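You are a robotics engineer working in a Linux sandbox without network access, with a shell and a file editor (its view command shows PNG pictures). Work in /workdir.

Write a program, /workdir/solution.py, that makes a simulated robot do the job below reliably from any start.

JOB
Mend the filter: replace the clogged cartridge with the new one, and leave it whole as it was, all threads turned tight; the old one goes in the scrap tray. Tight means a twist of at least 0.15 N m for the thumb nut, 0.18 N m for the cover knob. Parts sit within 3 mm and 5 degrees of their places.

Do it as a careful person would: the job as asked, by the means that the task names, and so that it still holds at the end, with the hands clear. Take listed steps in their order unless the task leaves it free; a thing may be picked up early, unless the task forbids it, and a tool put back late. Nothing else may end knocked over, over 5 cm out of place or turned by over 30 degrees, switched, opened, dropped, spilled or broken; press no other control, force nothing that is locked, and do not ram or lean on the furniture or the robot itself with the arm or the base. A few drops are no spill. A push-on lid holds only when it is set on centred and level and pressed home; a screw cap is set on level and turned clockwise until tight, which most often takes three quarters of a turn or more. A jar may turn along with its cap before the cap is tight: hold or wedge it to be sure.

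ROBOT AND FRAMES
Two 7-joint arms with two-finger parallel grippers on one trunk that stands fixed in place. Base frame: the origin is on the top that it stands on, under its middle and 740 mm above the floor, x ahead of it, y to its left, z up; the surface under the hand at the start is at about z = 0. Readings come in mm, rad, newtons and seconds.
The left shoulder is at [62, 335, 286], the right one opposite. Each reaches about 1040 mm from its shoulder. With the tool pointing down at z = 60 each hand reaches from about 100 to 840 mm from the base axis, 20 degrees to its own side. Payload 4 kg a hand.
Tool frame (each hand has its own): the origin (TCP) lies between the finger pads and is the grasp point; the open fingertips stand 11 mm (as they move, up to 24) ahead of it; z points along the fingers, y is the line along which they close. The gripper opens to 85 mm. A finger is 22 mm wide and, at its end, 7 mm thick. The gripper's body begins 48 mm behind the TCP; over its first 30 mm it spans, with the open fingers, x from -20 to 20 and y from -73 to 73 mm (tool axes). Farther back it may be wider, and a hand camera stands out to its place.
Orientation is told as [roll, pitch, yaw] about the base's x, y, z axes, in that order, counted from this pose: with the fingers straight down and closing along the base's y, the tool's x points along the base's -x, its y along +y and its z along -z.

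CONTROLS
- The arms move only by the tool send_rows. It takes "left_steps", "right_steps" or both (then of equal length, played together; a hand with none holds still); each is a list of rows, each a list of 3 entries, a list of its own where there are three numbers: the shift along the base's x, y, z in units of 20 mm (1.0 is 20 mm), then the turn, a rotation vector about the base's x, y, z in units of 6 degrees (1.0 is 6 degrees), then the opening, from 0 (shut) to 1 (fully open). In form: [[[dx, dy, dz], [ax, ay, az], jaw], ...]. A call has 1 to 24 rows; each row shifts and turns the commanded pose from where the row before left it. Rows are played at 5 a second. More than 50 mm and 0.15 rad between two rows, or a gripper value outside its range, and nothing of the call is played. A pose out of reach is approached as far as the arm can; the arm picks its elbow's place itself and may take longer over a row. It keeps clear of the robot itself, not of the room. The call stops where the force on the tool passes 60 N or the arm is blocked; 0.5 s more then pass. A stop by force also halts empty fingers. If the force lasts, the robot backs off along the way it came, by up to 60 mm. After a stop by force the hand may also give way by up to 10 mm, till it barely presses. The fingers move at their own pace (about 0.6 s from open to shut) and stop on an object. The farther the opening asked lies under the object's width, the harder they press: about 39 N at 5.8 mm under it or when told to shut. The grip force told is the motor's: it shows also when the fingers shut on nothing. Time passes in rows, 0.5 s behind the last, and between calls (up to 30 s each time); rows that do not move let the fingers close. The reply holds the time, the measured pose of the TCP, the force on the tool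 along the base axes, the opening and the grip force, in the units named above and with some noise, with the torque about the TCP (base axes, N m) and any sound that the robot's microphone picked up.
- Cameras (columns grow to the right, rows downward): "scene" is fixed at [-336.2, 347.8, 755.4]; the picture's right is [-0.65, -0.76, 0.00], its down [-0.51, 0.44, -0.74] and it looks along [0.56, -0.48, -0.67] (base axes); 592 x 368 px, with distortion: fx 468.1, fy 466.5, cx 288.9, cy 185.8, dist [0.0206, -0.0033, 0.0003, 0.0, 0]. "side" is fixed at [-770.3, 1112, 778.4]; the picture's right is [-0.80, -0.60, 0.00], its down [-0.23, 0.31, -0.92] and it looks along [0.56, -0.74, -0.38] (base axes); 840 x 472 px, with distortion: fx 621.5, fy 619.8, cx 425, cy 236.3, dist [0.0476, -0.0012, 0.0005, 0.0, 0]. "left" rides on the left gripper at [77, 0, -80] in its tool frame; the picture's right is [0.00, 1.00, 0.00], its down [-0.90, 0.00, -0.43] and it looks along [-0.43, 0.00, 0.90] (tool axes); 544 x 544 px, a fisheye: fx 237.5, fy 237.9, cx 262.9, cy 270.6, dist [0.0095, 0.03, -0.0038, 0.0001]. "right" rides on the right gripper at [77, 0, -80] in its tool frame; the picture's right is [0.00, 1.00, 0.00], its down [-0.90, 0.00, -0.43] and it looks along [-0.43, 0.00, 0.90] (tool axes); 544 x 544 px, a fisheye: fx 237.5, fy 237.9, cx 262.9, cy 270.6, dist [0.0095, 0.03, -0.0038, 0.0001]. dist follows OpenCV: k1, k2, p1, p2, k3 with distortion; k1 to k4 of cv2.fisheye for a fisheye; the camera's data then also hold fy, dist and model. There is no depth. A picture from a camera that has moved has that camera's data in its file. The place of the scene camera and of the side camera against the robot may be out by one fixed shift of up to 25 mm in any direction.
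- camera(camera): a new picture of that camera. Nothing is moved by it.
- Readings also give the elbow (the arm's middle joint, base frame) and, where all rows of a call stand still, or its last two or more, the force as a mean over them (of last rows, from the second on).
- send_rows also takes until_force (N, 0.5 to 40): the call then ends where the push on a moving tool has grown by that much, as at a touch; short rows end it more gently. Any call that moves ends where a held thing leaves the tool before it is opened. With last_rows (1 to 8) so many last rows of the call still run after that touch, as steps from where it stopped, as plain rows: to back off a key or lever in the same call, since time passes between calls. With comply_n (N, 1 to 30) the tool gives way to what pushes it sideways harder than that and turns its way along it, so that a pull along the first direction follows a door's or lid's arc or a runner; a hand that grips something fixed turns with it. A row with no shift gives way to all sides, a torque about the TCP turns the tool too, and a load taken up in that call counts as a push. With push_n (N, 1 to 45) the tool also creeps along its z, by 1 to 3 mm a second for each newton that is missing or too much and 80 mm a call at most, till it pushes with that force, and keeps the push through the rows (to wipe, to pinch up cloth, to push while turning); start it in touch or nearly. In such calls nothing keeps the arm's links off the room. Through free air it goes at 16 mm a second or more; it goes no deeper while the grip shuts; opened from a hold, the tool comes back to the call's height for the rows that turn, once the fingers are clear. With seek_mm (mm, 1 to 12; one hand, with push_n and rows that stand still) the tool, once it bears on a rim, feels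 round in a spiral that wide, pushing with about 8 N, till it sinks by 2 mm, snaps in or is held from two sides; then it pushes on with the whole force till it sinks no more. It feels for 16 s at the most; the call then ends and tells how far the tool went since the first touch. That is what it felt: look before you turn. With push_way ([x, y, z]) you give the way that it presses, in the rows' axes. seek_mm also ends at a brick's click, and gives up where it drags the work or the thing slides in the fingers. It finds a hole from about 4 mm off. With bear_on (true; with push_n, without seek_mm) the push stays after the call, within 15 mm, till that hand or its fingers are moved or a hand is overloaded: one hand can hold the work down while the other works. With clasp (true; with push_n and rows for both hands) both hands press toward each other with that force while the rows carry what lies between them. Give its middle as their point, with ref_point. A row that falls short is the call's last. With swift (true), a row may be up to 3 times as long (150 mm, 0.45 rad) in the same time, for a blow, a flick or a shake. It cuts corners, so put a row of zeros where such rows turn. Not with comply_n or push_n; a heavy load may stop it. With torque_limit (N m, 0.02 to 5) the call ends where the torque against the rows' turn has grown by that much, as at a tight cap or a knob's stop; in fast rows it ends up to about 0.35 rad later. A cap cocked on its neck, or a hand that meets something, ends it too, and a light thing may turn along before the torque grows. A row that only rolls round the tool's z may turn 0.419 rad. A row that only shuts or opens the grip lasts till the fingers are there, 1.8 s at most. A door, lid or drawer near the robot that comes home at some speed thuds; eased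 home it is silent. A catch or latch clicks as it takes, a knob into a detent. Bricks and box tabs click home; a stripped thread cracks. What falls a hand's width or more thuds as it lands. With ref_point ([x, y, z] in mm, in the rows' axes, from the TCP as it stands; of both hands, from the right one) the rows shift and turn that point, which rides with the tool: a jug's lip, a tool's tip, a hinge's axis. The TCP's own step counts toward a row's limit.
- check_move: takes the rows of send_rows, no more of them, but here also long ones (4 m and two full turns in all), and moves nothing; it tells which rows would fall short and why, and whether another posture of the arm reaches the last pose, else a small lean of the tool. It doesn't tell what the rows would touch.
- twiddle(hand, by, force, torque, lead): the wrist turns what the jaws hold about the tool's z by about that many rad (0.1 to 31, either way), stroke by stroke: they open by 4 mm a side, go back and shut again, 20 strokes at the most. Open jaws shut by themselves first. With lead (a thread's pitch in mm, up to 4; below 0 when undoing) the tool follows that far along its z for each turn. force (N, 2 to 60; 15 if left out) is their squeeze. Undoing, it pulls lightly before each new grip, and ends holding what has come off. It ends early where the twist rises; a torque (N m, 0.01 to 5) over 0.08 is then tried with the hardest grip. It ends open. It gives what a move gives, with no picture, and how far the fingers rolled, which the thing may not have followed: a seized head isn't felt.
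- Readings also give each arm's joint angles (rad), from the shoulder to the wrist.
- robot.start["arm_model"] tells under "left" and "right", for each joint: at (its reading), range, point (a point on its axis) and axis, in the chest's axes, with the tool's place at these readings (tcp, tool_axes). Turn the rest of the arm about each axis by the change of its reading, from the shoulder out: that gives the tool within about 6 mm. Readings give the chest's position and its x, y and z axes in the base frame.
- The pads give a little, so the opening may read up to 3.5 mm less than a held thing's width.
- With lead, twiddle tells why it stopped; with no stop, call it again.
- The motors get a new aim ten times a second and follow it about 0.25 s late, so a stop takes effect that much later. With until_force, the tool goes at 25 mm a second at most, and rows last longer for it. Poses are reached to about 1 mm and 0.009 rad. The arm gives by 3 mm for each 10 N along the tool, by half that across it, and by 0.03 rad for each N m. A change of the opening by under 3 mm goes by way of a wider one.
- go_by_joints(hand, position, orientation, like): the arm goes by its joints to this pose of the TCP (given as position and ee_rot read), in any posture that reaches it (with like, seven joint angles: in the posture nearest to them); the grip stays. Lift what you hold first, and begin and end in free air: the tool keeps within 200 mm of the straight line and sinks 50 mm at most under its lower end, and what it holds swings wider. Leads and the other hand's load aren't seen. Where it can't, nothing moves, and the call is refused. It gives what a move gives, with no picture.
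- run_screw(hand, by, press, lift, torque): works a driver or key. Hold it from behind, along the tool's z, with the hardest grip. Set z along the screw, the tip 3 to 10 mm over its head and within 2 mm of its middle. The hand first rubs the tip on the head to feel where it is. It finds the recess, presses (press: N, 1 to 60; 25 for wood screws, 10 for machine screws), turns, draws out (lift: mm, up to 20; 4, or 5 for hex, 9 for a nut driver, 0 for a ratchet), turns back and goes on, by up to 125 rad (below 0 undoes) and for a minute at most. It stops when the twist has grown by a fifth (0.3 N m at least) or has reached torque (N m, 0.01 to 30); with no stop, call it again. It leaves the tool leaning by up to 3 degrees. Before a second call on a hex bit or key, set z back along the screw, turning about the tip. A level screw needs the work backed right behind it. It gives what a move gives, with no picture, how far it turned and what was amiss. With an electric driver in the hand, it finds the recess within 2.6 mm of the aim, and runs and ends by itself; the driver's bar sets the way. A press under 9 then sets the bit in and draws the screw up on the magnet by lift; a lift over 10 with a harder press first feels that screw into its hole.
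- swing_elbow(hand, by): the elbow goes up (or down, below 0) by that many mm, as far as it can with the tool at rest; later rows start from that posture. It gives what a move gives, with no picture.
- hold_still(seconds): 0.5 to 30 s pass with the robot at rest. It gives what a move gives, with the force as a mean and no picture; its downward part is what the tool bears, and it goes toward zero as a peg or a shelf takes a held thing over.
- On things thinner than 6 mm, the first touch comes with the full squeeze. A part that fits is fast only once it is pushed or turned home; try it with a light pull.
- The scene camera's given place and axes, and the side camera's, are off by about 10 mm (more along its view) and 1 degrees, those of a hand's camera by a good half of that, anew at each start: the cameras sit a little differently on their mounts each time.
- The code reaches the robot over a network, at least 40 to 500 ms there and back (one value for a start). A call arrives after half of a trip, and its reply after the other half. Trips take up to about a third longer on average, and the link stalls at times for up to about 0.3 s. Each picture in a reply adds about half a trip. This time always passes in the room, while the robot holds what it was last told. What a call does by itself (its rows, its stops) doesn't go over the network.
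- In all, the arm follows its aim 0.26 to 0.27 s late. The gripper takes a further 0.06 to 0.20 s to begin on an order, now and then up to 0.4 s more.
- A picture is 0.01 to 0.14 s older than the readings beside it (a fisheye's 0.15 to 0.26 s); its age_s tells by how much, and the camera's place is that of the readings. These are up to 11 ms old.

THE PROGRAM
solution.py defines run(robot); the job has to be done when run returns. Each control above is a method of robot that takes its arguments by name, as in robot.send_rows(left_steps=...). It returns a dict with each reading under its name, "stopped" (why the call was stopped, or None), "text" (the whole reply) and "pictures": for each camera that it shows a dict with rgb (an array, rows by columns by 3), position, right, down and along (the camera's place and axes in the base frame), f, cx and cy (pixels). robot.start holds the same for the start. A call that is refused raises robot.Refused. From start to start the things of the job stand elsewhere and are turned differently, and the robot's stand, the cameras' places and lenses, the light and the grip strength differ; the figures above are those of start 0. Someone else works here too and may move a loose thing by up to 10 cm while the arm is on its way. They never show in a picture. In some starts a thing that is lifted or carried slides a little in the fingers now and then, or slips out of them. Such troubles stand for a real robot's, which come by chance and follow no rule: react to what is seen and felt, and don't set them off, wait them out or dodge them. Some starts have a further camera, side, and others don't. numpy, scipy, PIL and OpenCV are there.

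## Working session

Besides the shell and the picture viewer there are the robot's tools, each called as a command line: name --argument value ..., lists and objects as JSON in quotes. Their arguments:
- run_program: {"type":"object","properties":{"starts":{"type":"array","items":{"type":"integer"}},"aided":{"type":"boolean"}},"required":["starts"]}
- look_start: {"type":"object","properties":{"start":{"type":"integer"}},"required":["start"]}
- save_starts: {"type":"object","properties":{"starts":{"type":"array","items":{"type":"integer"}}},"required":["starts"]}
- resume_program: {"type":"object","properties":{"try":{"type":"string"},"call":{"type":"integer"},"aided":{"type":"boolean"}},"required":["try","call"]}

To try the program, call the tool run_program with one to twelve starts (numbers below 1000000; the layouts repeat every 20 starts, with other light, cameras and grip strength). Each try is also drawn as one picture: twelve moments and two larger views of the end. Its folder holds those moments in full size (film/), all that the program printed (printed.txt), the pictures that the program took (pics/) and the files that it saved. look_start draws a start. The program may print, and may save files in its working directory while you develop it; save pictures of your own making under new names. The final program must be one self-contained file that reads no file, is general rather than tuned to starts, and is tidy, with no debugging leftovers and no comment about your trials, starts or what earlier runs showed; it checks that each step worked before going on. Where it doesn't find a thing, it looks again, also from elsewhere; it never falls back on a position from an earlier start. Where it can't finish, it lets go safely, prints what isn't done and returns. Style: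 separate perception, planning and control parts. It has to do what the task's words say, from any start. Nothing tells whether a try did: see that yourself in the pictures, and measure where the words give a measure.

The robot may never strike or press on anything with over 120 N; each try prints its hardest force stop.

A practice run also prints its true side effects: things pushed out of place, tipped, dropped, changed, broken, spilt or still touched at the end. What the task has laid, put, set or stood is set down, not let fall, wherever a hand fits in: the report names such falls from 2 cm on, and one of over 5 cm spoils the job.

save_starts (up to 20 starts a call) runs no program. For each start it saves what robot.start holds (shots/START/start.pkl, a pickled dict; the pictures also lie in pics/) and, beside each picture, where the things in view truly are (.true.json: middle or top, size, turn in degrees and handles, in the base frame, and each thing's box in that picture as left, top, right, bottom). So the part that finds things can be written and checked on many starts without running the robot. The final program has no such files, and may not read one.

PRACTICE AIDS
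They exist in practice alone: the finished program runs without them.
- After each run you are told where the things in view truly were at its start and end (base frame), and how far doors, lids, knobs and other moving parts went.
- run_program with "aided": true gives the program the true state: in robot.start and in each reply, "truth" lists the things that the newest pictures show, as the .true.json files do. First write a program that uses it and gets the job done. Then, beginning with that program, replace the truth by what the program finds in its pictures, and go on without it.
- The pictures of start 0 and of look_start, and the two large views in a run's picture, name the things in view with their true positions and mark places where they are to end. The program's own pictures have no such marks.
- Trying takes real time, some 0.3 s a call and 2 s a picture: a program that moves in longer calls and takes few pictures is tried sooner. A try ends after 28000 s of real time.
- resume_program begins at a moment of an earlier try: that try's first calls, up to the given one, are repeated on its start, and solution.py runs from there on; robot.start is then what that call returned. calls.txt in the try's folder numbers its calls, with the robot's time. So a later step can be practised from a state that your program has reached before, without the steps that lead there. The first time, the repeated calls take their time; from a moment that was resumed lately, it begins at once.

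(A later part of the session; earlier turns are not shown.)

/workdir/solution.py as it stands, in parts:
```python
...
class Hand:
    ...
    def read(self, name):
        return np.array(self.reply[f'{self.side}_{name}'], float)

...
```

View /workdir/v/b.png

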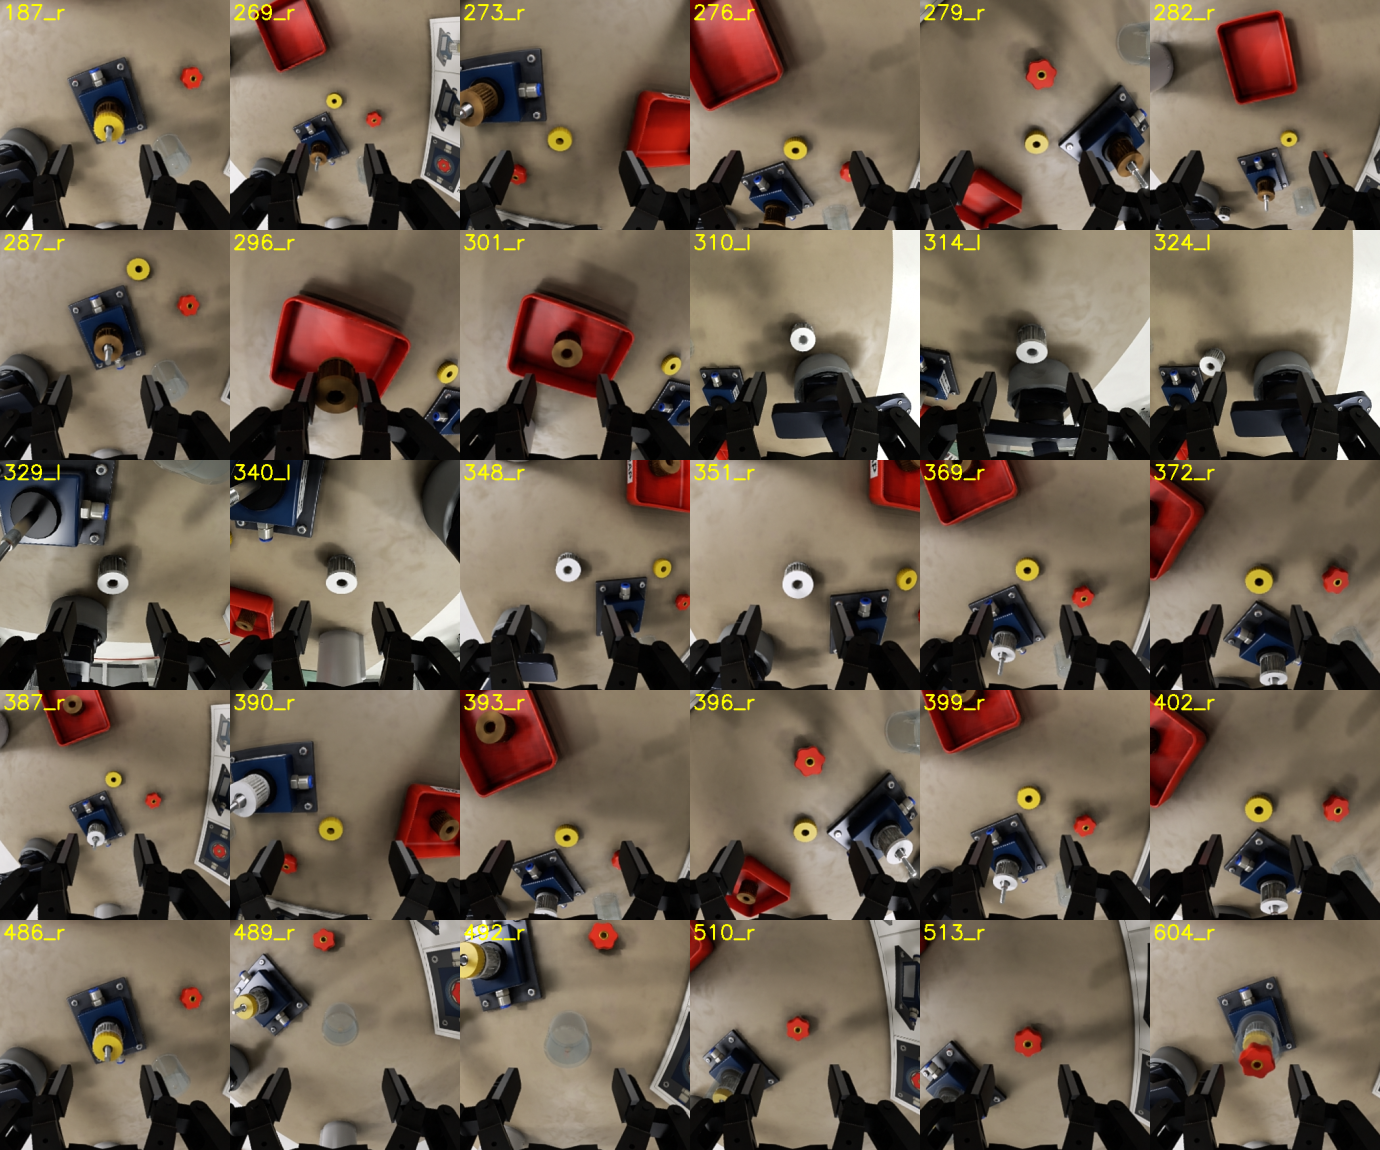

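run_program --starts '[192,193,194,195,196,197,198,199]'

```text
start 192: the program ran to its end; ended at 923 s after 459 calls; force stops 0; side effects: none; picture: runs/036_start192/film.png
truly, at the start (base frame, mm): new cartridge middle [267.0, -226.0, 16.0], turned 36.0 degrees; filter cover middle [190.0, -170.0, 67.0], turned -90.0 degrees; thumb nut middle [190.0, -170.0, 80.0], turned -90.0 degrees; cover knob middle [190.0, -170.0, 108.0], turned -90.0 degrees; clogged cartridge middle [190.0, -170.0, 58.0], turned -90.0 degrees; vac scrap top [188.0, 78.0, 4.0], turned -69.0 degrees; filter leaflet middle [529.0, -306.0, 133.0], turned -98.0 degrees
truly, at the end (base frame, mm): new cartridge middle [190.0, -169.0, 58.0], turned -29.0 degrees; filter cover middle [190.0, -170.0, 67.0], turned -89.0 degrees; thumb nut middle [190.0, -170.0, 80.0], turned 164.0 degrees; cover knob middle [190.0, -170.0, 108.0], turned 103.0 degrees; clogged cartridge middle [190.0, 78.0, 20.0], turned 11.0 degrees; vac scrap top [188.0, 78.0, 4.0], turned -69.0 degrees
The thumb nut is tight, with 0.35 N m.
The cover knob is tight, with 0.37 N m.

start 193: the program ran to its end; ended at 882 s after 467 calls; force stops 0; side effects: none; picture: runs/036_start193/film.png
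truly, at the start (base frame, mm): new cartridge middle [172.0, 233.0, 16.0], turned 28.0 degrees; filter cover middle [297.0, 240.0, 67.0], turned -135.0 degrees; thumb nut middle [297.0, 240.0, 80.0], turned -135.0 degrees; cover knob middle [297.0, 240.0, 108.0], turned -135.0 degrees; clogged cartridge middle [297.0, 240.0, 58.0], turned -135.0 degrees; vac scrap top [336.0, 453.0, 4.0], turned -135.0 degrees; filter leaflet middle [454.0, 100.0, 133.0], turned -128.0 degrees; scrap tray middle [336.0, 453.0, 18.0], turned -135.0 degrees
truly, at the end (base frame, mm): new cartridge middle [298.0, 240.0, 58.0], turned 45.0 degrees; filter cover middle [297.0, 240.0, 67.0], turned -135.0 degrees; thumb nut middle [297.0, 240.0, 80.0], turned -141.0 degrees; cover knob middle [297.0, 240.0, 108.0], turned 41.0 degrees; clogged cartridge middle [338.0, 451.0, 20.0], turned 156.0 degrees; vac scrap top [336.0, 453.0, 4.0], turned -135.0 degrees
The thumb nut is tight, with 0.34 N m.
The cover knob is tight, with 0.37 N m.

start 194: the program ran to its end; ended at 1026 s after 520 calls; force stops 0; side effects: none; picture: runs/036_start194/film.png
truly, at the start (base frame, mm): new cartridge middle [212.0, -187.0, 16.0], turned -38.0 degrees; filter cover middle [240.0, 80.0, 67.0], turned -90.0 degrees; thumb nut middle [240.0, 80.0, 80.0], turned -90.0 degrees; cover knob middle [240.0, 80.0, 108.0], turned -90.0 degrees; clogged cartridge middle [240.0, 80.0, 58.0], turned -90.0 degrees; vac scrap top [296.0, 310.0, 4.0], turned -79.0 degrees; filter leaflet middle [494.0, 56.0, 133.0], turned -94.0 degrees; scrap tray middle [296.0, 310.0, 18.0], turned -79.0 degrees
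truly, at the end (base frame, mm): new cartridge middle [240.0, 79.0, 58.0], turned -10.0 degrees; filter cover middle [240.0, 79.0, 67.0], turned -90.0 degrees; thumb nut middle [240.0, 80.0, 80.0], turned 116.0 degrees; cover knob middle [240.0, 80.0, 108.0], turned 117.0 degrees; clogged cartridge middle [297.0, 310.0, 20.0], turned -145.0 degrees; vac scrap top [296.0, 310.0, 4.0], turned -79.0 degrees
The thumb nut is tight, with 0.32 N m.
The cover knob is tight, with 0.39 N m.

start 195: the program ran to its end; ended at 998 s after 497 calls; force stops 0; side effects: none; picture: runs/036_start195/film.png
truly, at the start (base frame, mm): new cartridge middle [31.0, 103.0, 16.0], turned -90.0 degrees; filter cover middle [297.0, 240.0, 67.0], turned -135.0 degrees; thumb nut middle [297.0, 240.0, 80.0], turned -135.0 degrees; cover knob middle [297.0, 240.0, 108.0], turned -135.0 degrees; clogged cartridge middle [297.0, 240.0, 58.0], turned -135.0 degrees; vac scrap top [379.0, 433.0, 4.0], turned -169.0 degrees; filter leaflet middle [539.0, 18.0, 133.0], turned -128.0 degrees; scrap tray middle [379.0, 433.0, 18.0], turned -169.0 degrees
truly, at the end (base frame, mm): new cartridge middle [296.0, 241.0, 58.0], turned -104.0 degrees; filter cover middle [297.0, 241.0, 67.0], turned -136.0 degrees; thumb nut middle [297.0, 240.0, 80.0], turned -143.0 degrees; cover knob middle [297.0, 240.0, 108.0], turned 62.0 degrees; clogged cartridge middle [376.0, 434.0, 20.0], turned -8.0 degrees; vac scrap top [379.0, 433.0, 4.0], turned -169.0 degrees
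The thumb nut is tight, with 0.37 N m.
The cover knob is tight, with 0.38 N m.

start 196: the program ran to its end; ended at 1043 s after 469 calls; force stops 0; side effects: none; picture: runs/036_start196/film.png
truly, at the start (base frame, mm): new cartridge middle [358.0, -156.0, 16.0], turned -94.0 degrees; filter cover middle [255.0, -198.0, 67.0], turned -45.0 degrees; thumb nut middle [255.0, -198.0, 80.0], turned -45.0 degrees; cover knob middle [255.0, -198.0, 108.0], turned -45.0 degrees; clogged cartridge middle [255.0, -198.0, 58.0], turned -45.0 degrees; vac scrap top [151.0, 50.0, 4.0], turned -59.0 degrees; filter leaflet middle [523.0, -93.0, 133.0], turned -44.0 degrees
truly, at the end (base frame, mm): new cartridge middle [254.0, -197.0, 58.0], turned -62.0 degrees; filter cover middle [254.0, -198.0, 67.0], turned -44.0 degrees; thumb nut middle [255.0, -198.0, 80.0], turned 156.0 degrees; cover knob middle [255.0, -198.0, 108.0], turned 165.0 degrees; clogged cartridge middle [150.0, 50.0, 20.0], turned 73.0 degrees; vac scrap top [151.0, 50.0, 4.0], turned -59.0 degrees; thread sealant tin middle [223.0, 421.0, 38.0], turned -31.0 degrees
The thumb nut is tight, with 0.32 N m.
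The cover knob is tight, with 0.41 N m.

start 197: the program ran to its end; ended at 1017 s after 474 calls; force stops 0; side effects: none; picture: runs/036_start197/film.png
truly, at the start (base frame, mm): new cartridge middle [37.0, 140.0, 16.0], turned 32.0 degrees; filter cover middle [297.0, 240.0, 67.0], turned -135.0 degrees; thumb nut middle [297.0, 240.0, 80.0], turned -135.0 degrees; cover knob middle [297.0, 240.0, 108.0], turned -135.0 degrees; clogged cartridge middle [297.0, 240.0, 58.0], turned -135.0 degrees; vac scrap top [412.0, 478.0, 4.0], turned -110.0 degrees; filter leaflet middle [455.0, 97.0, 133.0], turned -137.0 degrees; scrap tray middle [412.0, 478.0, 18.0], turned -110.0 degrees
truly, at the end (base frame, mm): new cartridge middle [298.0, 240.0, 58.0], turned -4.0 degrees; filter cover middle [297.0, 241.0, 67.0], turned -136.0 degrees; thumb nut middle [297.0, 240.0, 80.0], turned -158.0 degrees; cover knob middle [297.0, 240.0, 108.0], turned 46.0 degrees; clogged cartridge middle [414.0, 477.0, 20.0], turned -148.0 degrees; vac scrap top [412.0, 478.0, 4.0], turned -110.0 degrees
The thumb nut is tight, with 0.31 N m.
The cover knob is tight, with 0.45 N m.

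start 198: the program ran to its end; ended at 919 s after 487 calls; force stops 0; side effects: none; picture: runs/036_start198/film.png
truly, at the start (base frame, mm): new cartridge middle [178.0, -211.0, 16.0], turned -22.0 degrees; filter cover middle [190.0, -70.0, 67.0], turned -90.0 degrees; thumb nut middle [190.0, -70.0, 80.0], turned -90.0 degrees; cover knob middle [190.0, -70.0, 108.0], turned -90.0 degrees; clogged cartridge middle [190.0, -70.0, 58.0], turned -90.0 degrees; vac scrap top [197.0, 160.0, 4.0], turned -124.0 degrees; filter leaflet middle [506.0, 32.0, 133.0], turned -99.0 degrees; scrap tray middle [197.0, 160.0, 18.0], turned -124.0 degrees
truly, at the end (base frame, mm): new cartridge middle [189.0, -69.0, 58.0], turned -17.0 degrees; filter cover middle [190.0, -70.0, 67.0], turned -89.0 degrees; thumb nut middle [190.0, -70.0, 80.0], turned 139.0 degrees; cover knob middle [190.0, -70.0, 108.0], turned 106.0 degrees; clogged cartridge middle [198.0, 161.0, 20.0], turned -51.0 degrees; vac scrap top [197.0, 160.0, 4.0], turned -124.0 degrees; scrap tray middle [197.0, 160.0, 18.0], turned -124.0 degrees
The thumb nut is tight, with 0.37 N m.
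The cover knob is tight, with 0.39 N m.

start 199: the program ran to its end; ended at 978 s after 467 calls; force stops 0; side effects: none; picture: runs/036_start199/film.png
truly, at the start (base frame, mm): new cartridge middle [245.0, 90.0, 16.0], turned -106.0 degrees; filter cover middle [297.0, 240.0, 67.0], turned -135.0 degrees; thumb nut middle [297.0, 240.0, 80.0], turned -135.0 degrees; cover knob middle [297.0, 240.0, 108.0], turned -135.0 degrees; clogged cartridge middle [297.0, 240.0, 58.0], turned -135.0 degrees; vac scrap top [418.0, 328.0, 4.0], turned -142.0 degrees; filter leaflet middle [391.0, -22.0, 133.0], turned -144.0 degrees; scrap tray middle [418.0, 328.0, 18.0], turned -142.0 degrees
truly, at the end (base frame, mm): new cartridge middle [297.0, 240.0, 58.0], turned -77.0 degrees; filter cover middle [297.0, 240.0, 66.0], turned -135.0 degrees; thumb nut middle [297.0, 240.0, 80.0], turned -141.0 degrees; cover knob middle [297.0, 240.0, 108.0], turned 38.0 degrees; clogged cartridge middle [418.0, 328.0, 20.0], turned -172.0 degrees; vac scrap top [418.0, 328.0, 4.0], turned -142.0 degrees; filter leaflet middle [391.0, -22.0, 133.0], turned -144.0 degrees
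The thumb nut is tight, with 0.31 N m.
The cover knob is tight, with 0.38 N m.
```

```bash
cd /workdir && cmp solution.py final_v7.py && echo same && python3 -c "import ast;ast.parse(open('solution.py').read());print('ok')" && wc -l solution.py && grep -nE "open\(|pickle|np\.load|imread|truth|imwrite|np\.save" solution.py; ls
```

```text
same
ok
1737 solution.py
1381:                    return self.carry_into_the_open(hand, posture)
1388:    def carry_into_the_open(self, hand, posture):
base.py
build.py
calfit.py
cam.py
cover_items.pkl
crop.py
data.py
dbg.py
dbg2.py
ed.py
exp_strip.py
final_v6.py
final_v7.py
lib.py
lv.py
mock.py
mont.py
pics
runs
shots
solution.py
src
src_v1
src_v2
src_v3
src_v4
src_v5
src_v6
src_v7
st1.py
st2.py
start0
summ.py
t1.py
t10.py
t11.py
t12.py
t13.py
t14.py
t15.py
t16.py
t17.py
t18.py
t19.py
t2.py
t20.py
t21.py
t22.py
t23.py
t24.py
t25.py
t26.py
t27.py
t28.py
t29.py
t3.py
t30.py
t31.py
t4.py
t5.py
t6.py
t7.py
t8.py
t9.py
v
vv.py
```

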